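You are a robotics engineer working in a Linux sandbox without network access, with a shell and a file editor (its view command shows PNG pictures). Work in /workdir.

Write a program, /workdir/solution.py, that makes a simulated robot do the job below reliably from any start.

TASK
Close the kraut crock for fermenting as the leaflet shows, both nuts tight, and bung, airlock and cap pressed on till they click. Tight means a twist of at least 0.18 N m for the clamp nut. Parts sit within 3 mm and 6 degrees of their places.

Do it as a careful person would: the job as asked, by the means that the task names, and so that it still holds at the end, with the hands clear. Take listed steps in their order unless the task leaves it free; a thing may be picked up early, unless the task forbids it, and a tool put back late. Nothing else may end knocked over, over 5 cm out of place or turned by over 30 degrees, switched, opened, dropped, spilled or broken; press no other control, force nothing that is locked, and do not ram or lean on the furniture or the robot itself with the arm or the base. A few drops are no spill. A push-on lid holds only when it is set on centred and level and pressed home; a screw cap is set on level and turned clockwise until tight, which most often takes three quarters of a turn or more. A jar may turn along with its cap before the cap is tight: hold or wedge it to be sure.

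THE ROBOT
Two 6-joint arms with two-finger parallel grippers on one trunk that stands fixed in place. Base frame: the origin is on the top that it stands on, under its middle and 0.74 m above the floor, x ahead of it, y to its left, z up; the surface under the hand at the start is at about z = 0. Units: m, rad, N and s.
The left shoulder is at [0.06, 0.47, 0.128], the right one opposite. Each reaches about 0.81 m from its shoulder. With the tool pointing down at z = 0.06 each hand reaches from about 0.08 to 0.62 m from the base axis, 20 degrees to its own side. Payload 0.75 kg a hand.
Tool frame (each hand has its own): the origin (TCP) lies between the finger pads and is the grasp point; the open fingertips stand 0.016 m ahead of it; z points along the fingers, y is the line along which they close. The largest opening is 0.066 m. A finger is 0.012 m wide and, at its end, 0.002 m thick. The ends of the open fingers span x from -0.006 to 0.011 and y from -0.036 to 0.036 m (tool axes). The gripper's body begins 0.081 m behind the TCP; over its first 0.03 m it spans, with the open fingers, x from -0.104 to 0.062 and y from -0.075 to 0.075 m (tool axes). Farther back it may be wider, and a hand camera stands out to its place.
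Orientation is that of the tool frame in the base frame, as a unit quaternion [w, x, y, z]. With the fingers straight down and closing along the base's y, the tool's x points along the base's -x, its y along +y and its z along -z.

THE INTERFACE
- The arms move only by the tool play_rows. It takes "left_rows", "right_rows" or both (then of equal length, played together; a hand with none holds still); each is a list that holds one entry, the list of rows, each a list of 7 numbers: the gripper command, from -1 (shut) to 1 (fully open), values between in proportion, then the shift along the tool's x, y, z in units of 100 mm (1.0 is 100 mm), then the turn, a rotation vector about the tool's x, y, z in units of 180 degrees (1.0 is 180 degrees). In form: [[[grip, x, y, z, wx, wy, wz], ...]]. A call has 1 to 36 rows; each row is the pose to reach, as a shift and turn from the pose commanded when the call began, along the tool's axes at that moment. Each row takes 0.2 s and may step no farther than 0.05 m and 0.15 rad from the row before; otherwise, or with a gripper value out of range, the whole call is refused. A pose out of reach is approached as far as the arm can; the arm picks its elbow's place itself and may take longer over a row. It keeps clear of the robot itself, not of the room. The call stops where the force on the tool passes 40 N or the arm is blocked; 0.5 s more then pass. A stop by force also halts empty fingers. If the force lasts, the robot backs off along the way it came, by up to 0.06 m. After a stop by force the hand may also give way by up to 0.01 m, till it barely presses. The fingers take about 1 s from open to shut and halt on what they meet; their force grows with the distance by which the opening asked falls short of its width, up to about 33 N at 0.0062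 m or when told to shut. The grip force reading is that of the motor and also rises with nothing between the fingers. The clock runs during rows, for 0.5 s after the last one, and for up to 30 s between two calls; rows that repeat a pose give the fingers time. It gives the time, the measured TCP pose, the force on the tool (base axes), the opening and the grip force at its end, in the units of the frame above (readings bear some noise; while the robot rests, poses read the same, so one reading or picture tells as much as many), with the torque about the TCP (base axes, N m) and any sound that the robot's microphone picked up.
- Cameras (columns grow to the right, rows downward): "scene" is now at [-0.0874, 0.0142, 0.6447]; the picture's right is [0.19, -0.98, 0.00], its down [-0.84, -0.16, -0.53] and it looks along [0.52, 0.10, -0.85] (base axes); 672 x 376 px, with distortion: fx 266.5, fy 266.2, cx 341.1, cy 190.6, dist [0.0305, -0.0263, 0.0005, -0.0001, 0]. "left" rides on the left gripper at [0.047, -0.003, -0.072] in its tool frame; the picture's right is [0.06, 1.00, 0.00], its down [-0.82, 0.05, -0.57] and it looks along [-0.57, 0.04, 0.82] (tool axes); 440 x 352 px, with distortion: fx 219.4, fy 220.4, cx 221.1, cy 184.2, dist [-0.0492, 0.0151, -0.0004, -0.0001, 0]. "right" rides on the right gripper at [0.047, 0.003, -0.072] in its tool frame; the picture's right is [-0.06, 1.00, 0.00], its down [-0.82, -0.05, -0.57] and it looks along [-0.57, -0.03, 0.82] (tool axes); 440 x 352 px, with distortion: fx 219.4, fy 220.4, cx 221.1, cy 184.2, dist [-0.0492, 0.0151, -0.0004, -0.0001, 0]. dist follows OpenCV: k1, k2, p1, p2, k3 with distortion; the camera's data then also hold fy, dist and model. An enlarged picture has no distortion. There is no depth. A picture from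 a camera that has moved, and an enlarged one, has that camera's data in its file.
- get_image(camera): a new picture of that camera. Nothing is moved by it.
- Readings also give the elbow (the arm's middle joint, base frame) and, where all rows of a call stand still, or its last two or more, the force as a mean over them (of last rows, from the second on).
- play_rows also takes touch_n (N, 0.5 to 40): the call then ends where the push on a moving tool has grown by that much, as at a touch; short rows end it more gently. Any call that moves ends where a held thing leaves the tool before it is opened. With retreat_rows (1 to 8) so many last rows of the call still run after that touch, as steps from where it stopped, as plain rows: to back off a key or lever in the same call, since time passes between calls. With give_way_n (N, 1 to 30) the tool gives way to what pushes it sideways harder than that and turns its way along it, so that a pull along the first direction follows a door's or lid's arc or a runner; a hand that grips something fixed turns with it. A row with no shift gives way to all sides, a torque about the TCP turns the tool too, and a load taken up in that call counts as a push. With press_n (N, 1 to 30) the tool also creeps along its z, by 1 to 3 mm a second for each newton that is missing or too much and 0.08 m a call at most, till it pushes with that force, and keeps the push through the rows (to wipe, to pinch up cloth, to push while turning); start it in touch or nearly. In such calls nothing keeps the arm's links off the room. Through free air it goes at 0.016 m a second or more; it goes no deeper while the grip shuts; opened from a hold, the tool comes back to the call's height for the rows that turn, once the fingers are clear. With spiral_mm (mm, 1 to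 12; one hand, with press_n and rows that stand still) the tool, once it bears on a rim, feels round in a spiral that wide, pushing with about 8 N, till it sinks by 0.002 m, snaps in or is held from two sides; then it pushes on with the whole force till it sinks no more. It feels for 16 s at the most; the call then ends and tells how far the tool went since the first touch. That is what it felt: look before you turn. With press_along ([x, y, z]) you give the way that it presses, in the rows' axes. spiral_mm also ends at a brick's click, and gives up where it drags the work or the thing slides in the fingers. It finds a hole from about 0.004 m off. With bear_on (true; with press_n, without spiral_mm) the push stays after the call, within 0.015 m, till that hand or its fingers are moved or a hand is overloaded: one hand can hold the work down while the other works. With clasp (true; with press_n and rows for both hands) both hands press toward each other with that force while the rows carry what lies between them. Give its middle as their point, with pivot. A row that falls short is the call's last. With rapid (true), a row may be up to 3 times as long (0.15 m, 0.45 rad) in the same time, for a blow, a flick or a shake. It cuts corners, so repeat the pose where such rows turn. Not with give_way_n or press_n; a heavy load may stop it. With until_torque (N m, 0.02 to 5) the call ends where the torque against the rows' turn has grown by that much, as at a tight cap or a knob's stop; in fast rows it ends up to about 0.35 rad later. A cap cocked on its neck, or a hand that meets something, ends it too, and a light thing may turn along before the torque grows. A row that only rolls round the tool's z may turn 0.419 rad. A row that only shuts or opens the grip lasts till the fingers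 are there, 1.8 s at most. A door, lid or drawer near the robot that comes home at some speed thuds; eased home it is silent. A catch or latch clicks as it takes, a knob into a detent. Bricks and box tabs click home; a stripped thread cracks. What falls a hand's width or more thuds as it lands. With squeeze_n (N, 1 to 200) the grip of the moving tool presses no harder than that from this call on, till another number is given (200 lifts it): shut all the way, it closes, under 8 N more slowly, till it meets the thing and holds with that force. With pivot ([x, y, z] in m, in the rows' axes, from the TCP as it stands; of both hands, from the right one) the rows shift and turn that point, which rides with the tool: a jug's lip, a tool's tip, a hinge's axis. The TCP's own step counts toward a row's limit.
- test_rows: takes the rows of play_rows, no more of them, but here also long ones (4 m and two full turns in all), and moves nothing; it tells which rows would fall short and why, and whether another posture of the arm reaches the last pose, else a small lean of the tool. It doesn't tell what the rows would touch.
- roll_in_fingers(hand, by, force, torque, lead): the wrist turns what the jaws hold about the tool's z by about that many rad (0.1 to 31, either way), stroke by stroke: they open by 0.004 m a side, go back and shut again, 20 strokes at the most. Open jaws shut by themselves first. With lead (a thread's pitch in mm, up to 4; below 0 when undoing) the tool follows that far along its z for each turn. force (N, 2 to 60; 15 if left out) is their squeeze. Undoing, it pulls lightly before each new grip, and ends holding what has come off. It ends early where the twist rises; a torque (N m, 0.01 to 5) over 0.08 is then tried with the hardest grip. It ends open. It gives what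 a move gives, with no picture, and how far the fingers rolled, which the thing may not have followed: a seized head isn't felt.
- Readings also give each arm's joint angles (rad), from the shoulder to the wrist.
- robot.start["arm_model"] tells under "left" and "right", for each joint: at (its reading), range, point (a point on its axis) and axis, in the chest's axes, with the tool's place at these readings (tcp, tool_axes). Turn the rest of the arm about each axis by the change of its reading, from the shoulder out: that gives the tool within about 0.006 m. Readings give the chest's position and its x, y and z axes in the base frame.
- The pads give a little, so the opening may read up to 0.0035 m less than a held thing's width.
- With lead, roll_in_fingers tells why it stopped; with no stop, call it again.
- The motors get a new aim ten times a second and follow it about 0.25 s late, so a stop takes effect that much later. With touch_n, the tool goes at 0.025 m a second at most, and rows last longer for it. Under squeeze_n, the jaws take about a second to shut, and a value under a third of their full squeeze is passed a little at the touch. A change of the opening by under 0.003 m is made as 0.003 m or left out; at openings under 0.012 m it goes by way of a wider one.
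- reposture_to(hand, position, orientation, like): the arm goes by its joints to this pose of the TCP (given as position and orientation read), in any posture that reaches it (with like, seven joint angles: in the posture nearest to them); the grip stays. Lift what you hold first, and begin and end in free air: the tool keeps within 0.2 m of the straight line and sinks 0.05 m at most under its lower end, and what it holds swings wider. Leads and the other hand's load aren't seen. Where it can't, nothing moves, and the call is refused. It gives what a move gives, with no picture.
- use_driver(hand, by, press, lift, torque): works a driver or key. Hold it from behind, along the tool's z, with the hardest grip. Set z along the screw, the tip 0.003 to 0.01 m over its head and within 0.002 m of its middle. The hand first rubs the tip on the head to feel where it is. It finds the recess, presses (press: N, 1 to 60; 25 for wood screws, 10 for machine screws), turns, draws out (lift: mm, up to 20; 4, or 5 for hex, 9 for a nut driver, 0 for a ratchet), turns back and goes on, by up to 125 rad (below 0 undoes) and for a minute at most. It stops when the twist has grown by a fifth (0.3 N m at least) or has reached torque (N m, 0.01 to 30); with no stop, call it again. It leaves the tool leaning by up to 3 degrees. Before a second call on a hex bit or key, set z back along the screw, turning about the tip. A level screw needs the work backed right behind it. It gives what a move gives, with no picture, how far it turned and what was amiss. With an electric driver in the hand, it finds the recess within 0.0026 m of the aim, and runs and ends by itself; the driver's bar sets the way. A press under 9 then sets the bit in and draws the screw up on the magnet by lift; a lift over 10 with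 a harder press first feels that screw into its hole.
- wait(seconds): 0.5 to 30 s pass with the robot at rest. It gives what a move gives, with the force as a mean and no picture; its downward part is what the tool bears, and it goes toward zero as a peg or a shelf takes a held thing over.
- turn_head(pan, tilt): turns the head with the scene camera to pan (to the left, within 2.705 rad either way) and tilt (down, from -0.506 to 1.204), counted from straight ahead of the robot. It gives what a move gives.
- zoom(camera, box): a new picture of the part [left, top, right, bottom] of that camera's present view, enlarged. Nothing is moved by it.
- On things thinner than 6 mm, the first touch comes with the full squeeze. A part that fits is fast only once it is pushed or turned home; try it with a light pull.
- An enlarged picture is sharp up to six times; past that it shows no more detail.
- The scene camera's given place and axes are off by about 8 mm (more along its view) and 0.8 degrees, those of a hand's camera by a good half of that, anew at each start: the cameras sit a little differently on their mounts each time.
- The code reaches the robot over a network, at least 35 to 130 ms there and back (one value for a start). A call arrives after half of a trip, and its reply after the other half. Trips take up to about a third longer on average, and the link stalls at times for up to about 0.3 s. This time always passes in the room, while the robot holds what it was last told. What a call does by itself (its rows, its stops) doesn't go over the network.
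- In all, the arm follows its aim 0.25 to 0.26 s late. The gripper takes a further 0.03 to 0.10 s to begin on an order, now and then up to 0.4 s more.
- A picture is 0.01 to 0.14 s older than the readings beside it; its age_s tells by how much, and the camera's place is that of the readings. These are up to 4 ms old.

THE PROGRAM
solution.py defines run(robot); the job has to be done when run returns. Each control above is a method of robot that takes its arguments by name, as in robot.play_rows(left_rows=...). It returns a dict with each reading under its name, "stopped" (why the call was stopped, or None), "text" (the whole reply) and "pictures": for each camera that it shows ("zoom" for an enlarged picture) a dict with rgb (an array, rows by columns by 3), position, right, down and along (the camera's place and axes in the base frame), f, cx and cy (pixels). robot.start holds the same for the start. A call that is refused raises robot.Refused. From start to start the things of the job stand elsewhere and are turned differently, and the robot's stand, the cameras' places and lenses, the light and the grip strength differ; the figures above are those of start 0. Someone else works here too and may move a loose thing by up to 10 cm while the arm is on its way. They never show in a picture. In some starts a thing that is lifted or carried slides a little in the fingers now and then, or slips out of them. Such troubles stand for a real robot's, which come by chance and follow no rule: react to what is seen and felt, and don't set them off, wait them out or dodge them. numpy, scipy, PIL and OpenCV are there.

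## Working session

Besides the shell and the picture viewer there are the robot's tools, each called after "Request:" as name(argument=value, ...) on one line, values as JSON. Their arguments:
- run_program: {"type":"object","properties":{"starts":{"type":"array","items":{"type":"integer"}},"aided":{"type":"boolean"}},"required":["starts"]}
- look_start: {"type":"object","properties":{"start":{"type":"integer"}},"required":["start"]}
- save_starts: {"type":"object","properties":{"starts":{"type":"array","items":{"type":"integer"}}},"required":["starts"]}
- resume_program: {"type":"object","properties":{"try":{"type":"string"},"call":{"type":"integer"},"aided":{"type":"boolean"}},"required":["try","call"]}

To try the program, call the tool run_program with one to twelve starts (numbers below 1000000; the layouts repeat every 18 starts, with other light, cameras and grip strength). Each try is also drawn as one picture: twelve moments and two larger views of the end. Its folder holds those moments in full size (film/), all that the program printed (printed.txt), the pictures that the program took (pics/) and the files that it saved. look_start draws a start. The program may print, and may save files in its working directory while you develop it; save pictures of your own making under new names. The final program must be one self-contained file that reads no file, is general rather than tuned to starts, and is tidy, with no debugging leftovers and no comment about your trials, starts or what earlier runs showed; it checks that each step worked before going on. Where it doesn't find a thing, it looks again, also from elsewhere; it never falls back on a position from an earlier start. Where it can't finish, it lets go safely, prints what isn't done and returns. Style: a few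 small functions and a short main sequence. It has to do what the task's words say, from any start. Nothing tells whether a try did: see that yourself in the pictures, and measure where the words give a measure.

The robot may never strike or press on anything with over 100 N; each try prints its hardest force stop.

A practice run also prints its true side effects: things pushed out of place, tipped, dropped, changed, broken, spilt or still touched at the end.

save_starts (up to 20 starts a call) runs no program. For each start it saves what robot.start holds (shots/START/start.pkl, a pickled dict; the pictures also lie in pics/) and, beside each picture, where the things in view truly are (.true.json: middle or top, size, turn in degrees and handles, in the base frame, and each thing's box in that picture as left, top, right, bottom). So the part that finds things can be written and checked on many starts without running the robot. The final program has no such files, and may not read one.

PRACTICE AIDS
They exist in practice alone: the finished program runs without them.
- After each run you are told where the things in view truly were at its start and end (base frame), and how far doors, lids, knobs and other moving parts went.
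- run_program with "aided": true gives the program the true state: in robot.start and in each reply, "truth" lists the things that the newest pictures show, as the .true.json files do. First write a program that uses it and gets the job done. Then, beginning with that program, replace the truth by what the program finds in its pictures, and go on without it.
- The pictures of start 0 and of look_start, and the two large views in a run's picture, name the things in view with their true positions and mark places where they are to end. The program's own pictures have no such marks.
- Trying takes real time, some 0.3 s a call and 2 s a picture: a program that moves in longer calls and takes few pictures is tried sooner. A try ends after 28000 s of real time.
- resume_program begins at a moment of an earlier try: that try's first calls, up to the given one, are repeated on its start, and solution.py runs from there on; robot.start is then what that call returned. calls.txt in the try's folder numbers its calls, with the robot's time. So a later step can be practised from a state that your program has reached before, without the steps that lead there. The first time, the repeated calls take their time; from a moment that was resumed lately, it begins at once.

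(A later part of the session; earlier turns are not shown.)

```bash
cd /workdir && ls && wc -l src/*.py
```

```text
build.py
dev
mont.py
notes.txt
pics
plot.py
runs
shots
solution.py
src
start0
tmp
   81 src/a_geometry.py
  124 src/b_shapes.py
  207 src/c_vision.py
  306 src/d_parts.py
  273 src/e_arm.py
  237 src/f_plan.py
  168 src/g_handling.py
  266 src/h_fitting.py
  112 src/i_nuts.py
  129 src/z_main.py
 1903 total
```

```bash
cd /workdir && cat src/a_geometry.py src/e_arm.py
```

```text
"""Closes a kraut crock: grid, stones, seal, lid, nuts, bung, airlock cup, bell and cap.

Parts are found by colour and measured by fitting their outlines to the pictures. Each arm is
calibrated against them, and each part is lined up with its seat by sight before it goes down.
Poses are 4 x 4 matrices in the base frame; shapes are given in mm.
"""
import contextlib
import copy
import functools
import itertools
from dataclasses import dataclass

import cv2
import numpy as np
from scipy.optimize import least_squares
from scipy.spatial.transform import Rotation

MM = 0.001
DEG = np.pi / 180


class Trouble(Exception):
    """A step did not work out."""


# ---------------------------------------------------------------- poses

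def frame(shift=(0, 0, 0), turn=(0, 0, 0)):
    shift, turn = np.broadcast_arrays(np.array(shift, float), np.array(turn, float))
    pose = np.tile(np.eye(4), (shift.size // 3, 1, 1))
    pose[:, :3, :3] = Rotation.from_rotvec(turn.reshape(-1, 3).copy()).as_matrix()
    pose[:, :3, 3] = shift.reshape(-1, 3)
    return pose.reshape(*shift.shape[:-1], 4, 4)


def spin(axis, angle):
    return frame(turn=np.multiply.outer(angle, np.eye(3)['xyz'.index(axis)]))


def up(height):
    return frame(np.multiply.outer(height, (0, 0, 1)))


def nudge(x):
    return frame(x[..., :3], x[..., 3:6])


def nudge_about(point, x):
    return frame(point) @ nudge(x) @ frame(-point)


def twist(pose):
    turn = Rotation.from_matrix(pose[..., :3, :3].reshape(-1, 3, 3)).as_rotvec()
    return np.concatenate([pose[..., :3, 3], turn.reshape(*pose.shape[:-2], 3)], -1)


def inv(pose):
    return np.linalg.inv(pose)


def apply(pose, points):
    return points @ pose[:3, :3].T + pose[:3, 3]


def norm(v):
    return np.linalg.norm(v, axis=-1)


def unit(v):
    return v / np.maximum(norm(v), 1e-12)[..., None]


def spread(shift, turn):
    """Six standard deviations, from mm and degrees."""
    return np.r_[np.ones(3) * shift * MM, np.ones(3) * turn * DEG]


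def tilt(pose):
    return np.arccos(np.clip(pose[..., 2, 2], -1, 1))


# ---------------------------------------------------------------- the arms

STICTION = np.array([2.5, 18, 6, 4, 6, 4]) / 1000
DITHER = np.array([5, 0, 12, 8, 12, 8]) / 1000
SAG = np.array([0, -10, -6, 0, 0, 0]) / 1000
SAG_WHEN_STRETCHED = np.array([0, -23, 0, 0, 0, 0]) / 1000
STIFFNESS = np.array([200, 150, 280, 120, 120, 13])
WIDEST = 0.066


def pointing(position, yaw=0.0, lean=0.0, toward=None):
    """Tool pose that points down, leaning so that the fingers point toward an azimuth."""
    toward = yaw if toward is None else toward
    return frame(position) @ spin('z', toward) @ spin('y', -lean) @ spin('z', yaw - toward) @ spin('y', np.pi)


@dataclass
class Ear:
    """Counts the push fits that were heard going home, less those heard coming loose."""
    fits: int = 0

    def listen(self, reply):
        heard = str(reply.get('heard'))
        self.fits += heard.count('snap') - heard.count('pop')


class Arm(Camera):
    """Joint angles q are those read by the motors; poses are true ones, as far as calibrated."""

    def __init__(self, robot, side, ear):
        self.robot, self.side, self.sign, self.ear = robot, side, 1 if side == 'left' else -1, ear
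        model = robot.start['arm_model'][side]
        shoulder, elbow, wrist, tcp = np.array([*(model['point'][j] for j in (1, 3, 5)), model['tcp']])
        self.shoulder = shoulder + robot.start['chest position']
        self.upper, self.fore, self.hand = norm(elbow - shoulder), norm(wrist - elbow), norm(tcp - wrist)
        self.crook = np.arccos((elbow - shoulder)[2] / self.upper) - model['at'][1]
        self.low, self.high = np.array([[-1.32, -1.7, 0.72, -2.2, 0.3, -2.92], [1.32, 1.17, 2.95, 2.2, 2.12, 2.92]])
        self.errors, self.mount_error, self.sightings = np.zeros(18), np.zeros(6), []
        self.read(robot.start)
        self.lens = Picture(robot.start['pictures'][side], None)
        self.mount = inv(self.forward(self.q)) @ camera_pose(robot.start['pictures'][side])
        self.aim, self.sag, self.grip, self.load = self.q, np.zeros(6), 1.0, None
        self.troubled, self.failures, self.trim = False, [], np.eye(4)

    def forearm(self, q):
        return (frame(self.shoulder) @ spin('z', q[..., 0]) @ spin('y', q[..., 1] + self.crook) @ up(self.upper)
                @ spin('y', q[..., 2] - self.crook))

    def forward(self, q):
        return (self.forearm(q) @ up(self.fore) @ spin('z', q[..., 3]) @ spin('y', q[..., 4]) @ spin('z', q[..., 5])
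                @ up(self.hand))

    def inverse(self, pose, least_bend=0.0):
        x, y, z = np.moveaxis(pose[..., :3, 3] - self.hand * pose[..., :3, 2] - self.shoulder, -1, 0)
        cosine = (x * x + y * y + z * z - self.upper ** 2 - self.fore ** 2) / (2 * self.upper * self.fore)
        swing, bend = np.arctan2(y, x), np.arccos(np.clip(cosine, -1, np.cos(least_bend)))
        lift = np.arctan2(np.hypot(x, y), z) - np.arctan2(self.fore * np.sin(bend), self.upper + self.fore * np.cos(bend))
        r = spin('y', -lift - bend) @ spin('z', -swing) @ pose
        return np.stack([swing, lift - self.crook, bend + self.crook, np.arctan2(r[..., 1, 2], r[..., 0, 2]),
                         tilt(r), np.arctan2(r[..., 2, 1], -r[..., 2, 0])], -1)

    def tool_at(self, q, errors=None):
        errors = self.errors if errors is None else errors
        return self.trim @ nudge(errors[6:12]) @ self.forward(q + errors[:6])

    def camera_at(self, q, errors=None):
        errors = self.errors if errors is None else errors
        return self.tool_at(q, errors) @ nudge_about(self.mount[:3, 3], errors[12:]) @ self.mount

    def joints_for(self, pose):
        return self.inverse(inv(self.trim @ nudge(self.errors[6:12])) @ pose, 0.35 + self.errors[2]) - self.errors[:6]

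    def slack(self, q):
        """How far the joints are inside their useful range."""
        return np.minimum(q - self.low, self.high - q).min(-1)

    def holding(self, q):
        """The aim that holds the joints at q against gravity."""
        return q + SAG + SAG_WHEN_STRETCHED * np.sin(q[..., 1:2] + self.crook) + self.sag

    def learn_sag(self, error):
        self.sag = np.clip(self.sag + error, -0.015, 0.015)

    @property
    def tool(self):
        return self.tool_at(self.q)

    def read(self, reply):
        w, x, y, z = reply[self.side + '_orientation']
        self.q = self.inverse(frame(reply[self.side + '_position'], Rotation.from_quat([x, y, z, w]).as_rotvec()))
        self.opening, self.reply = reply[self.side + '_grip_width'], reply
        self.ear.listen(reply)

    def rows(self, path, start):
        steps = twist(inv(self.forward(start)) @ self.forward(np.array(path))) * np.repeat([10, 1 / np.pi], 3)
        for before, turn in zip(steps[:-1, 3:], steps[1:, 3:]):
            if norm(turn - before) > 1:
                turn -= 2 * unit(turn)
        return {self.side + '_rows': [[[self.grip, *step] for step in steps.tolist()]]}

    def play(self, path, **options):
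        """Plays joint aims as rows. Tells whether they all ran; any stop but one on torque is trouble."""
        path = self.between([self.aim, *path])
        for first in range(0, len(path), 20):
            piece = path[first:first + 20]
            self.read(self.robot.play_rows(**self.rows(piece, self.aim), **options))
            stop = self.reply['stopped']
            self.aim = self.q if stop else piece[-1]
            if stop and 'torque grew' in stop:
                return False
            if stop or abs(self.aim - self.q).max() > 0.2 or "robot's body" in self.reply['text']:
                self.anchor(self.holding(self.q))
                raise Trouble(f'the arm was held up: {stop or "it fell short"}')
        return True

    def between(self, waypoints, pace=1.0):
        """Joint aims through the waypoints, close enough to be rows."""
        path = []
        for a, b in zip(waypoints, waypoints[1:]):
            poses = self.forward(np.linspace(a, b, 9))
            steps = twist(inv(poses[:-1]) @ poses[1:])
            count = 8 * max(norm(steps[:, :3]).max() / 0.04, norm(steps[:, 3:]).max() / 0.13) / pace
            path += list(np.linspace(a, b, int(count) + 2)[1:])
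        return path

    def can_follow(self, waypoints):
        """Asks the robot whether this way keeps clear of its own body."""
        path = self.between(waypoints)
        path = path[::-1][::len(path) // 30 + 1][::-1]
        return 'every row is in reach' in self.robot.test_rows(**self.rows(path, self.aim))['text']

    def anchor(self, aim):
        """Commands an aim close by outright, so that later rows count from a known pose."""
        pose, readings = self.forward(aim), aim * (-self.sign, 1, 1, -self.sign, 1, -self.sign)
        with contextlib.suppress(self.robot.Refused):
            self.read(self.robot.reposture_to(hand=self.side, position=pose[:3, 3].tolist(),
                                              orientation=np.roll(Rotation.from_matrix(pose[:3, :3]).as_quat(), 1).tolist(),
                                              like=np.insert(readings, 2, 0).tolist()))
            self.aim = aim

    def follow(self, path, free=True, **options):
        """Takes the joints along a path, drawing each against its friction; in free air it learns their sag."""
        path = np.array([self.q, *path])
        ways, mark = np.zeros_like(path), self.q
        for i, q in enumerate(path[1:], 1):
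            moved = abs(q - mark) > 0.002
            ways[i], mark = np.where(moved, np.sign(q - mark), ways[i - 1]), np.where(moved, q, mark)
        aims = (self.holding(path) + STICTION * ways)[1:]
        done = self.play([*aims, aims[-1]], **options)
        if done and free:
            self.learn_sag(0.5 * (path[-1] - self.q) * abs(ways[-1]))
        return done

    def line(self, goal, step=0.01, **options):
        """Takes the tool straight to a pose."""
        start = self.tool
        way = twist(inv(start) @ goal)
        count = int(max(norm(way[:3]) / step, norm(way[3:]) / 0.08)) + 1
        return self.follow(self.joints_for(start @ nudge(np.outer(np.arange(1, count + 1) / count, way))), **options)

    def shoulder_still(self, goal):
        """Joints that reach the goal's position with the shoulder, the stickiest joint, left where it is."""
        q = self.joints_for(goal)
        slopes = twist(inv(goal) @ self.tool_at(q + np.eye(6) * 1e-4)).T * 1e4 / spread(0.2, 0.6)[:, None]
        lag = self.q[1] - q[1]
        return q + np.insert(np.linalg.lstsq(np.delete(slopes, 1, 1), -slopes[:, 1] * lag, None)[0], 1, lag)

    def settle(self, goal, within=0.5, point=(0, 0, 0)):
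        """Brings a point of the tool within some mm of its goal, shaking the joints free of their friction."""
        for attempt in range(5):
            for _ in range(1 if attempt else 3):
                if abs(self.joints_for(goal)[1] - self.q[1]) > (0.014 if attempt else 0.009):
                    self.line(goal)
            error = apply(goal, np.array(point)) - apply(self.tool, np.array(point))
            if norm(error * (1, 1, 0.4)) < within * MM and norm(twist(inv(goal) @ self.tool)[3:]) < 0.03:
                return
            q = self.shoulder_still(goal)
            aim = frame(apply(goal, np.array(point)) - apply(self.tool_at(q), np.array(point))) @ goal
            q = self.shoulder_still(aim)
            if attempt:
                self.learn_sag(0.6 * (self.shoulder_still(frame(error) @ aim) - q))
            self.play([self.holding(q) + DITHER * share for share in (*(-0.82) ** np.arange(13), 0, 0)])

    def swung(self, pose, height):
        """The pose as the shoulder alone would lift it by a height."""
        return self.tool_at(self.joints_for(pose) - np.eye(6)[1] * height / norm((pose[:3, 3] - self.shoulder)[:2]))

    def lower(self, depth):
        """Lets the tool down, or till it bears lightly, by the shoulder alone: the other joints stay as settled."""
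        lever = norm((self.tool[:3, 3] - self.shoulder)[:2])
        goal = self.q[1] + depth / lever
        for _ in range(30):
            level, left = self.holding(self.q)[1] + STICTION[1], goal - self.q[1]
            aim = level + min(left, 0.016)
            if left < 0.0005 / lever or self.aim[1] > level + min(0.024, 0.008 + 0.036 * lever):
                return
            lifts = np.linspace(self.aim[1], max(aim, self.aim[1] + np.clip(left, 0.003, 0.008)), 4)[[1, 2, 3, 3]]
            try:
                self.play([np.r_[self.aim[0], lift, self.aim[2:]] for lift in lifts])
            except Trouble:
                return

    def come_down(self, goal, within, point=(0, 0, 0)):
        self.settle(self.swung(goal, 0.003), within, point)
        self.lower(apply(self.tool, np.array(point))[2] - apply(goal, np.array(point))[2])

    def relax(self):
        self.play([self.holding(self.q)] * 2)

    def press(self, goal, force, point):
        """Aims at a pose and so far beyond it that a point of the tool presses straight down with a force."""
        q = self.joints_for(goal)
        heights = (self.tool_at(q + np.eye(7, 6, -1) * 1e-4) @ np.r_[point, 1])[:, 2]
        torques = force * (heights[0] - heights[1:]) * 1e4
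        aim = self.holding(q) + torques / STIFFNESS + STICTION * np.tanh(torques)
        self.play(([] if force else self.between([self.aim, aim], 0.1)) + [aim] * 3)

    def open(self, width):
        self.grip = float(np.clip(2 * width / WIDEST - 1, -1, 1))
        self.play([self.aim])

    def close(self, force):
        self.grip = -1.0
        self.play([self.aim], squeeze_n=force)

    @property
    def viewpoint(self):
        return self.camera_at(self.q)

    def shoot(self, box):
        return Picture(self.robot.zoom(camera=self.side, box=box)['pictures']['zoom'], self.viewpoint)

    def masked(self, picture):
        picture.hide_behind(fingers(FINGERS, self.tool, self.opening))
        return picture

    def overview(self):
        return [self.masked(self.whole())]

    def calibrate_mount(self):
        """Finds how the camera sits, from the fingers' outlines at two openings."""
        views = []
        for self.grip in (0.0, 1.0):
            self.play([self.aim])
            views.append((self.whole(), self.tool, self.opening))
        result = fit([view[0] for view in views],
                     lambda x: [fingers(FINGER_TIPS, tool @ inv(nudge_about(self.mount[:3, 3], x)), opening)
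                                for _, tool, opening in views], spread(4, 0.4), (14, 10, 6, 4, 2, 2))
        self.errors[12:] = self.mount_error = result.x

    def calibrate_joints(self, picture, landmarks):
        """Adds where the landmarks show the camera to be, and solves for the joints' offsets anew."""
        def seen_from(x):
            return [(shape, picture.pose @ inv(picture.pose @ nudge(x)) @ pose) for shape, pose in landmarks]

        rolls = np.outer(np.arange(-8, 9, 2) * DEG, np.eye(6)[5])
        best, (du, dv) = search(picture, [seen_from(x) for x in rolls], 42 if len(self.sightings) < 3 else 14)
        start = rolls[best] + np.array([0, 0, 0, dv, -du, 0]) * 0.85 / picture.f
        result = fit([picture], lambda x: [seen_from(x)], spread(15, 4), (12, 10, 8, 5, 3, 2, 2), start)
        if result.quality() < 0.5 or result.matched.sum() < 60:
            return
        weights = np.linalg.cholesky(inv(9 * result.covariance + np.diag(spread(0.7, 0.2) ** 2))).T
        self.sightings.append((self.q, inv(picture.pose @ nudge(result.x)), weights))
        qs, measured, weights = map(np.array, zip(*self.sightings))
        prior, sigma = np.r_[np.zeros(12), self.mount_error], np.r_[[2 * DEG] * 6, spread([10, 10, 2], [0.3, 0.3, 1]), spread(1, 0.3)]

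        def misfit(errors):
            seen = weights @ twist(measured @ self.camera_at(qs, errors))[..., None]
            return np.r_[seen.ravel(), (errors - prior) / sigma]

        self.errors = least_squares(misfit, self.errors, x_scale=sigma, loss='soft_l1', f_scale=2).x
```

```bash
cd /workdir && cat src/f_plan.py src/g_handling.py
```

```text
# ---------------------------------------------------------------- planning

@dataclass
class Handle:
    """Where a part is gripped (mm, its own frame), how wide it reads there, and how far the fingers open."""
    point: tuple
    width: float
    opening: float
    force: float = 30


HANDLES = {
    'grid': Handle((0, 0, 25), 12.6, 28), 'stone': Handle((0, 28, 25), 14.9, 23),
    'seal': Handle((0, 62, 7), 7.8, 20), 'lid': Handle((0, 0, 19.5), 43.1, 60),
    'nut': Handle((0, 0, 9), 26.7, 42), 'bung': Handle((0, 0, 20), 26.6, 44, 12),
    'cup': Handle((0, 0, 48), 31.9, 48), 'bell': Handle((0, 0, 24), 21, 34), 'cap': Handle((0, 0, 8), 38.9, 54),
}
PAD = np.array([0.0025, 0, 0.011])
ROUND = spin('z', np.arange(0, 360, 10) * DEG)
HOVER = 0.045
REGRIP = 0.7
SIDE_WALL = -0.575
STEEPEST = 51 * DEG


def grasps(kind):
    """Tool poses in the part's frame."""
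    turns = {'stone': ROUND, 'lid': ROUND, 'seal': ROUND[::18]}.get(kind, ROUND[:1])
    leans = np.arange(-140, 141, 5 if kind == 'cup' else 10) if kind in LYING else np.arange(-50, 51, 10)
    tools = turns[:, None] @ spin('y', np.pi - leans * DEG) @ frame(-PAD)
    return frame(np.array(HANDLES[kind].point) * MM) @ tools.reshape(-1, 4, 4)


def twins(kind, pose):
    """The poses in which the part looks the same."""
    return pose @ {'stone': ROUND[:1], 'lid': ROUND[::18]}.get(kind, ROUND)


def nearest_twin(kind, pose, other):
    poses = twins(kind, pose)
    return poses[norm(twist(inv(poses) @ other)[:, 3:]).argmin()]


def misfit(part, pose, seated):
    """How far a pose lies aside from and above the seated one (mm), and how far it is turned (degrees)."""
    middle = frame(part.shape.middle)
    error = twist(inv(nearest_twin(part.kind, seated, pose) @ middle) @ pose @ middle) / spread(1, 1)
    return norm(error[:2]), error[2], norm(error[3:] if part.kind in ('stone', 'lid') else error[3:5])


def cloud(*skins):
    return np.vstack([skin.reshape(-1, 3) for skin in skins]) * MM


TIP_CLOUD = cloud(loft(oblong(-12, 16, 1, 18, -22), oblong(-2, 8.5, 0, 2, 16), step=6))
KNUCKLE_CLOUD = cloud(loft(oblong(-24, 30, 2, 27, -68), oblong(-18, 23, 2, 25, -36), step=14))
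BODY_CLOUD = cloud(block(-30, 30, 75, -110, -70, 16), block(36, 62, 16, -110, -63, 12),
                   block(-115, -30, 28, -135, -82, 16), block(-40, 40, 40, -240, -110, 22))


class Terrain:
    """Height maps of the things on the table, swollen by a few margins."""
    CORNER, STEP, MARGINS = np.array([-0.3, -0.9]), 0.002, (0, 0.002, 0.008, 0.018)

    def __init__(self, bodies):
        quads = np.vstack([apply(pose, shape.quads[shape.normals @ pose[2, :3] > 0.01]) for shape, pose in bodies])
        heights, tops = np.zeros((620, 900), np.float32), quads[..., 2].max(1)
        outlines = self.cells(quads)[..., ::-1].astype(np.int32)
        for i in np.argsort(tops):
            cv2.fillConvexPoly(heights, np.ascontiguousarray(outlines[i]), tops[i])
        heights[:, :self.cells(np.array([0, SIDE_WALL]))[1]] = 1
        self.maps = [cv2.dilate(heights + (heights > 0) * np.float32(margin),
                                cv2.getStructuringElement(cv2.MORPH_ELLIPSE, (2 * round(margin / self.STEP) + 1,) * 2))
                     for margin in self.MARGINS]

    def cells(self, points):
        return np.rint((points[..., :2] - self.CORNER) / self.STEP).astype(int).clip(0, (619, 899))

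    def crowding(self, poses, points, costs, sag=0.0):
        """For each pose, the cost of the tightest margin that one of the points breaks."""
        moved = points @ poses[:, :3, :3].transpose(0, 2, 1) + poses[:, None, :3, 3]
        i, j = self.cells(moved).transpose(2, 0, 1)
        return np.max([(moved[..., 2] - sag < heights[i, j]).any(1) * cost for heights, cost in zip(self.maps, costs)], 0)

    def cost(self, arm, q, openings, load=None):
        """How closely postures come to things; 100 or more is a collision."""
        tools = arm.tool_at(q)
        tips, knuckles = (np.vstack([(points + (0, opening / 2, 0)) * (1, side, 1) for side in (1, -1) for opening in openings])
                          for points in (TIP_CLOUD, KNUCKLE_CLOUD))
        cost = self.crowding(tools, tips, (100, 1.5, 0.3, 0.05))
        cost += self.crowding(tools, np.vstack([knuckles, BODY_CLOUD]), (100, 100, 5, 0.4), 0.008)
        cost += self.crowding(arm.forearm(q), cloud(block(-30, 30, 30, 60, 300, 30)), (100, 100, 5, 0.4), 0.01)
        return cost if load is None else cost + self.crowding(tools, load, (100, 100, 1, 0.2), 0.005)


def reach_costs(arm, tools, terrain, handle, hover):
    """The cost of working at each tool pose, coming from hover above it; infinite where it can't be done.

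    Poses like those in which the present step has already failed cost more.
    """
    cost, lean = np.full(tools.shape[:-2], np.inf), np.pi - tilt(tools)
    usable = (lean < STEEPEST) & (abs(tools[..., 2, 1]) < 0.36)
    if usable.any():
        q, above = (arm.joints_for(up(height) @ tools[usable]) for height in (0.002, hover))
        slack = np.minimum(arm.slack(q), arm.slack(above))
        stretch = np.maximum(1 - np.minimum(q, above)[:, 2], 0)
        costs = np.where(slack > 0, 3 * lean[usable] ** 2 + 3 * np.maximum(0.15 - slack, 0) + 0.03 * abs(q[:, 5])
                         + 6 * tools[usable][:, 2, 1] ** 2 + 30 * stretch ** 2, np.inf)
        for failure in arm.failures:
            costs += 2 * np.exp(-norm(twist(inv(failure) @ tools[usable]) / spread(70, 30)) ** 2)
        costs[slack > 0] += terrain.cost(arm, q[slack > 0], (handle.width * MM, handle.opening * MM)) if (slack > 0).any() else 0
        cost[usable] = np.where(costs < 100, costs, np.inf)
    return cost


def cheapest(costs, task):
    if not np.isfinite(costs).any():
        raise Trouble(f'no room to {task}')
    return np.unravel_index(costs.argmin(), costs.shape)


@dataclass
class Target:
    """The poses that a part may be let go at, from how high it comes down, and an eye that is to see it there."""
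    poses: np.ndarray
    hover: float = HOVER
    eye: np.ndarray = None

    def costs(self, arm, tools, terrain, handle):
        costs = reach_costs(arm, tools, terrain, handle, self.hover)
        if self.eye is None:
            return costs
        hand = tools[..., :3, 3] - 0.11 * tools[..., :3, 2] - self.eye
        return 2 * costs + np.exp(-(norm(np.cross(hand, unit(self.poses[0, :3, 3] - self.eye))) / 0.06) ** 2)


@dataclass
class Move:
    cost: float
    arm: Arm
    grasp: np.ndarray
    target: Target


class Planner:
    """Chooses the arm and grasp that take a part to its target, by way of the table if need be."""

    def __init__(self, bench, part, ignoring=()):
        self.arms, self.part, self.terrain = bench.arms, part, Terrain(bench.bodies([part, *ignoring]))
        self.grasps, self.handle = grasps(part.kind), HANDLES[part.kind]

    def costs(self, target):
        """Indexed by arm, pose and grasp."""
        tools = target.poses[:, None] @ self.grasps
        return np.array([target.costs(arm, tools, self.terrain, self.handle) for arm in self.arms])

    def free_spots(self, tilts):
        """Targets on the table with room round them, those nearest to both arms first."""
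        spots = np.array([(x, y) for x in np.arange(0.17, 0.47, 0.03) for y in np.arange(-0.3, 0.31, 0.03)])
        for spot in spots[np.argsort(norm((spots - (0.28, 0)) * (1, 1.3)))]:
            poses = np.vstack(self.part.rests(spot, 15 if self.part.kind in LYING else 45))
            poses = poses[np.isin(np.rint(tilt(poses) / DEG), tilts)]
            for pose in poses[self.terrain.crowding(up(0.001) @ poses, self.part.shape.cloud, (1, 1, 1, 1)) == 0]:
                yield Target(twins(self.part.kind, pose))

    def spot_for_load(self, arm):
        """A target on the table for the held part; one that hangs askew may be stood on its edge to fall flat."""
        part, spots = self.part, list(itertools.islice(self.free_spots((0, 90)), 150))
        for askew, spot in itertools.product((0, 20, -20, 40, -40), spots):
            tools = spot.poses @ inv(part.in_hand) @ nudge_about(PAD, np.eye(6)[4] * askew * DEG)
            tools = up(-np.array([apply(tool @ part.in_hand, part.shape.cloud)[:, 2].min() for tool in tools])) @ tools
            if spot.costs(arm, tools, self.terrain, self.handle).min() < 3:
                return Target(tools @ part.in_hand)
        raise Trouble(f'no place to put the {part.kind} down')

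    def picking(self):
        return self.costs(Target(twins(self.part.kind, self.part.pose)))

    def can_pick(self):
        return np.isfinite(self.picking).any()

    def move(self, target, placing, later=0.0):
        """The best move to a target, given the costs of placing by arm and grasp, and of what has to follow."""
        total = self.picking + placing[:, None]
        arm, twin, grasp = np.unravel_index(total.argmin(), total.shape)
        return Move(total.min() + later, self.arms[arm], twins(self.part.kind, np.eye(4))[twin] @ self.grasps[grasp], target)

    def table_moves(self):
        """Moves to free spots, each with the costs of gripping the part there."""
        for spot in self.free_spots([90 if self.part.kind == 'cup' or tilt(self.part.pose) > 2 else 0]):
            resting = self.costs(spot).min(1)
            yield self.move(spot, resting), resting

    def first_move(self, target):
        ending = self.costs(target).min(1)
        best, least = self.move(target, ending), self.picking.min() + ending.min() + REGRIP
        for count, (move, resting) in enumerate(self.table_moves()):
            if best.cost < least + 0.3 + count * 0.02 or np.isinf(least):
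                break
            move.cost += min((resting + ending).min(), 30) + REGRIP
            best = min(best, move, key=lambda m: m.cost)
        if not np.isfinite(best.cost):
            raise Trouble(f'no way to move the {self.part.kind}')
        return best


def raised(arm, q, height, shift):
    """A posture above q, drawn in toward the shoulder as far as that takes."""
    tool = arm.tool_at(q)
    tool = frame((*shift, max(0, height - tool[2, 3]))) @ tool
    wrist = apply(tool, np.array([0, 0, -arm.hand])) - arm.shoulder
    excess = max(0, norm(wrist[:2]) - np.sqrt(max(0.575 ** 2 - wrist[2] ** 2, 0.01)))
    return arm.joints_for(frame(-excess * unit(wrist * (1, 1, 0))) @ tool).clip(arm.low, arm.high)


def travel(bench, arm, goal):
    """Takes the arm to a posture by the clearest of many ways over the things."""
    held = arm.load
    terrain = Terrain(bench.bodies([held]))
    load = apply(held.in_hand, held.shape.cloud[::len(held.shape.cloud) // 250 + 1]) if held else None
    random, ways = np.random.default_rng(0), [[arm.q, goal]]
    for height, scatter in itertools.product(np.arange(0.1, 0.37, 0.03), (0, 0.03, 0.06)):
        ways.append([arm.q, *[raised(arm, q, height, random.normal(size=2) * scatter) for q in (arm.q, goal)], goal])

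    def cost(way):
        path = np.array(arm.between(way, 0.4))
        costs = terrain.cost(arm, path, [arm.opening], load)
        return np.where(costs < 100, costs, 1e4).sum() + len(path) * 0.01

    for way in sorted(ways, key=cost)[:6]:
        if cost(way) < 1e4 and arm.can_follow(way):
            arm.follow(arm.between(way, 0.65 if held else 0.8))
            return
    raise Trouble('no clear way for the arm')


# ---------------------------------------------------------------- picking up and putting down

CLEAR_VIEW = 50


def holds(arm, part):
    return 0.55 < arm.opening / MM / HANDLES[part.kind].width < 1.3


def measure_load(arm, picture=None):
    """Measures how the held part sits in the fingers."""
    part, pads = arm.load, arm.tool @ frame(PAD)
    if not holds(arm, part):
        raise Trouble(f'the {part.kind} has slipped out')
    picture = picture or arm.masked(arm.close_up(apply(arm.tool @ part.in_hand, part.shape.middle), part.shape.radius))
    fits = [(0.4, part.in_hand)]
    for angles, reach, sway, doubt in (([0], 0.005, 0.3, 0), ([0, -4, 4, -8, 8], 0.004, 1, 0.08), ([0, *range(-78, 79, 12)], 0.012, 1, 0.18)):
        if max(quality for quality, _ in fits) < 0.9 - doubt:
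            poses = [pads @ spin('y', angle * DEG) @ frame(-PAD) @ part.in_hand for angle in angles]
            pose, quality = measure_one(picture, part.shape, poses, reach, spread([3, 0.5, 3], sway * np.array([1.5, 4, 3])), pads)
            fits.append((quality - doubt, inv(arm.tool) @ pose))
        if part.kind == 'bung' or part.sunk:
            break
    part.in_hand = max(fits, key=lambda found: found[0])[1]


def park(bench, arms):
    for arm in arms:
        if abs(arm.q - parking(arm)).max() > 0.1:
            travel(bench, arm, parking(arm))
            arm.anchor(arm.aim)
        arm.trim = np.eye(4)


def approach(bench, arm, pose, opening):
    """Takes one empty hand to a pose, with the other out of the way."""
    park(bench, [other for other in bench.arms if other is not arm])
    arm.open(opening * MM)
    travel(bench, arm, arm.joints_for(pose))


def confirm(bench, arm, part):
    """Measures a part from the hand above it, and tells whether it lies as the grip was planned for."""
    picture = arm.masked(arm.close_up(part.middle, part.shape.radius + 0.015))
    picture.hide_behind(bench.bodies([part]), 2)
    expected, on_table = part.pose, part.middle[2] < 0.06
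    sigma = spread([10, 10, 2], [0.5, 0.5, 5] if on_table else [3, 3, 5])
    pose, quality = locate(picture, part, [[expected]], 0.012, sigma)
    if quality < 0.75:
        other, rival = locate(picture, part, part.rests(part.middle) if on_table else [askew(expected)], 0.018, sigma)
        pose, quality = (other, rival) if rival > quality + 0.1 else (pose, quality)
    if quality < (part.least_quality if on_table else 0.4):
        part.forget()
        bench.spot(arm, [part])
        raise Trouble(f'the {part.kind} is not where it was')
    part.pose = nearest_twin(part.kind, pose, expected)
    return misfit(part, pose, expected)[2] < 15


def pick(bench, part, move):
    """Lifts a part, unless a close look calls for another plan. Tells which."""
    arm, handle = move.arm, HANDLES[part.kind]
    approach(bench, arm, up(HOVER) @ part.pose @ move.grasp, CLEAR_VIEW if part.sunk else handle.opening)
    if not confirm(bench, arm, part):
        return False
    arm.open(handle.opening * MM)
    goal = up(-1.5 * MM * min(part.misses, 2)) @ part.pose @ move.grasp
    arm.line(up(0.025) @ goal)
    arm.line(up(0.005) @ goal)
    arm.come_down(goal, 1.0)
    arm.relax()
    arm.close(handle.force)
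    if abs(arm.opening / MM - handle.width) > 2 + part.misses / 2:
        part.misses += 1
        raise Trouble(f'missed the {part.kind}')
    aside = apply(inv(arm.tool) @ goal, PAD)[1]
    part.in_hand, part.planned = frame((0, -aside, 0)) @ inv(arm.tool) @ part.pose, inv(move.grasp)
    part.pose, part.not_at, part.misses, arm.load = None, (), 0, part
    part.fitted = part.sunk = part.jammed = False
    arm.line(up(HOVER) @ arm.tool)
    measure_load(arm)
    return True


def carry(bench, arm, target):
    """Takes the held part over the target; gives the index of the pose chosen there."""
    part, terrain = arm.load, Terrain(bench.bodies())
    as_planned = all(np.less(misfit(part, part.in_hand, part.planned), (5, 5, 7)))
    tools = target.poses @ inv(np.array([part.in_hand, part.planned][:1 + as_planned]))[:, None]
    costs = target.costs(arm, tools, terrain, HANDLES[part.kind]) + 50 * np.arange(len(tools))[:, None]
    best = cheapest(costs, f'set the {part.kind} down as it is held')
    travel(bench, arm, arm.joints_for(up(target.hover) @ tools[best]))
    return best[1]


def let_go(arm, relax=True):
    if relax:
        arm.relax()
    part, arm.load = arm.load, None
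    part.pose = arm.tool @ part.in_hand
    arm.open(HANDLES[part.kind].opening * MM)
    arm.line(up(HOVER) @ arm.tool)


def put_down(bench, arm, target):
    part = arm.load
    part.at_crock = part.sunk = False
    pose = target.poses[carry(bench, arm, target)]
    measure_load(arm)
    arm.line(up(0.008) @ pose @ inv(part.in_hand))
    arm.come_down(up(0.003) @ pose @ inv(part.in_hand), 1.5)
    arm.lower(0.006)
    let_go(arm)
    part.pose = pose


def make_room(bench, part):
    """Sets aside the nearest of the loose parts that keep the hands from a part."""
    others = [other for other in bench.loose() if other is not part and other.pose is not None]
    others.sort(key=lambda other: norm(other.middle - part.middle) - other.shape.radius)
    for other in others[:3] * int(Planner(bench, part, others[:3]).can_pick()):
        for move, _ in itertools.islice(Planner(bench, other).table_moves(), 60):
            if move.cost < 20 and norm(move.target.poses[0, :3, 3] - part.middle) > 0.15:
                if pick(bench, other, move):
                    put_down(bench, move.arm, move.target)
                return
    part.forget()
    raise Trouble(f'no way to grip the {part.kind} where it seems to be')


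def fetch(bench, part, target):
    """Gets the part into a hand that can take it to the target."""
    for _ in range(7):
        planner = Planner(bench, part)
        if not planner.can_pick():
            make_room(bench, part)
            continue
        move = planner.first_move(target)
        if pick(bench, part, move):
            if move.target is target:
                return move.arm
            put_down(bench, move.arm, move.target)
    raise Trouble(f'no grip found for the {part.kind}')


def empty_hand(bench, arm):
    """Draws a hand back after trouble, and sets what it still holds on the table."""
    part = arm.load
    if part:
        arm.close(HANDLES[part.kind].force)
    if part and not holds(arm, part):
        arm.load = None
    if not arm.load and arm.grip == -1:
        arm.open(arm.opening + 0.008)
    if arm.tool[2, 3] < 0.24:
        arm.follow(np.linspace(arm.q, raised(arm, arm.q, arm.tool[2, 3] + 0.05, (0, 0)), 6))
    if arm.load:
        put_down(bench, arm, Planner(bench, part).spot_for_load(arm))


def clear_hands(bench):
    for arm in bench.arms:
        if arm.load or arm.troubled:
            empty_hand(bench, arm)
        arm.troubled = False
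    park(bench, bench.arms)
```

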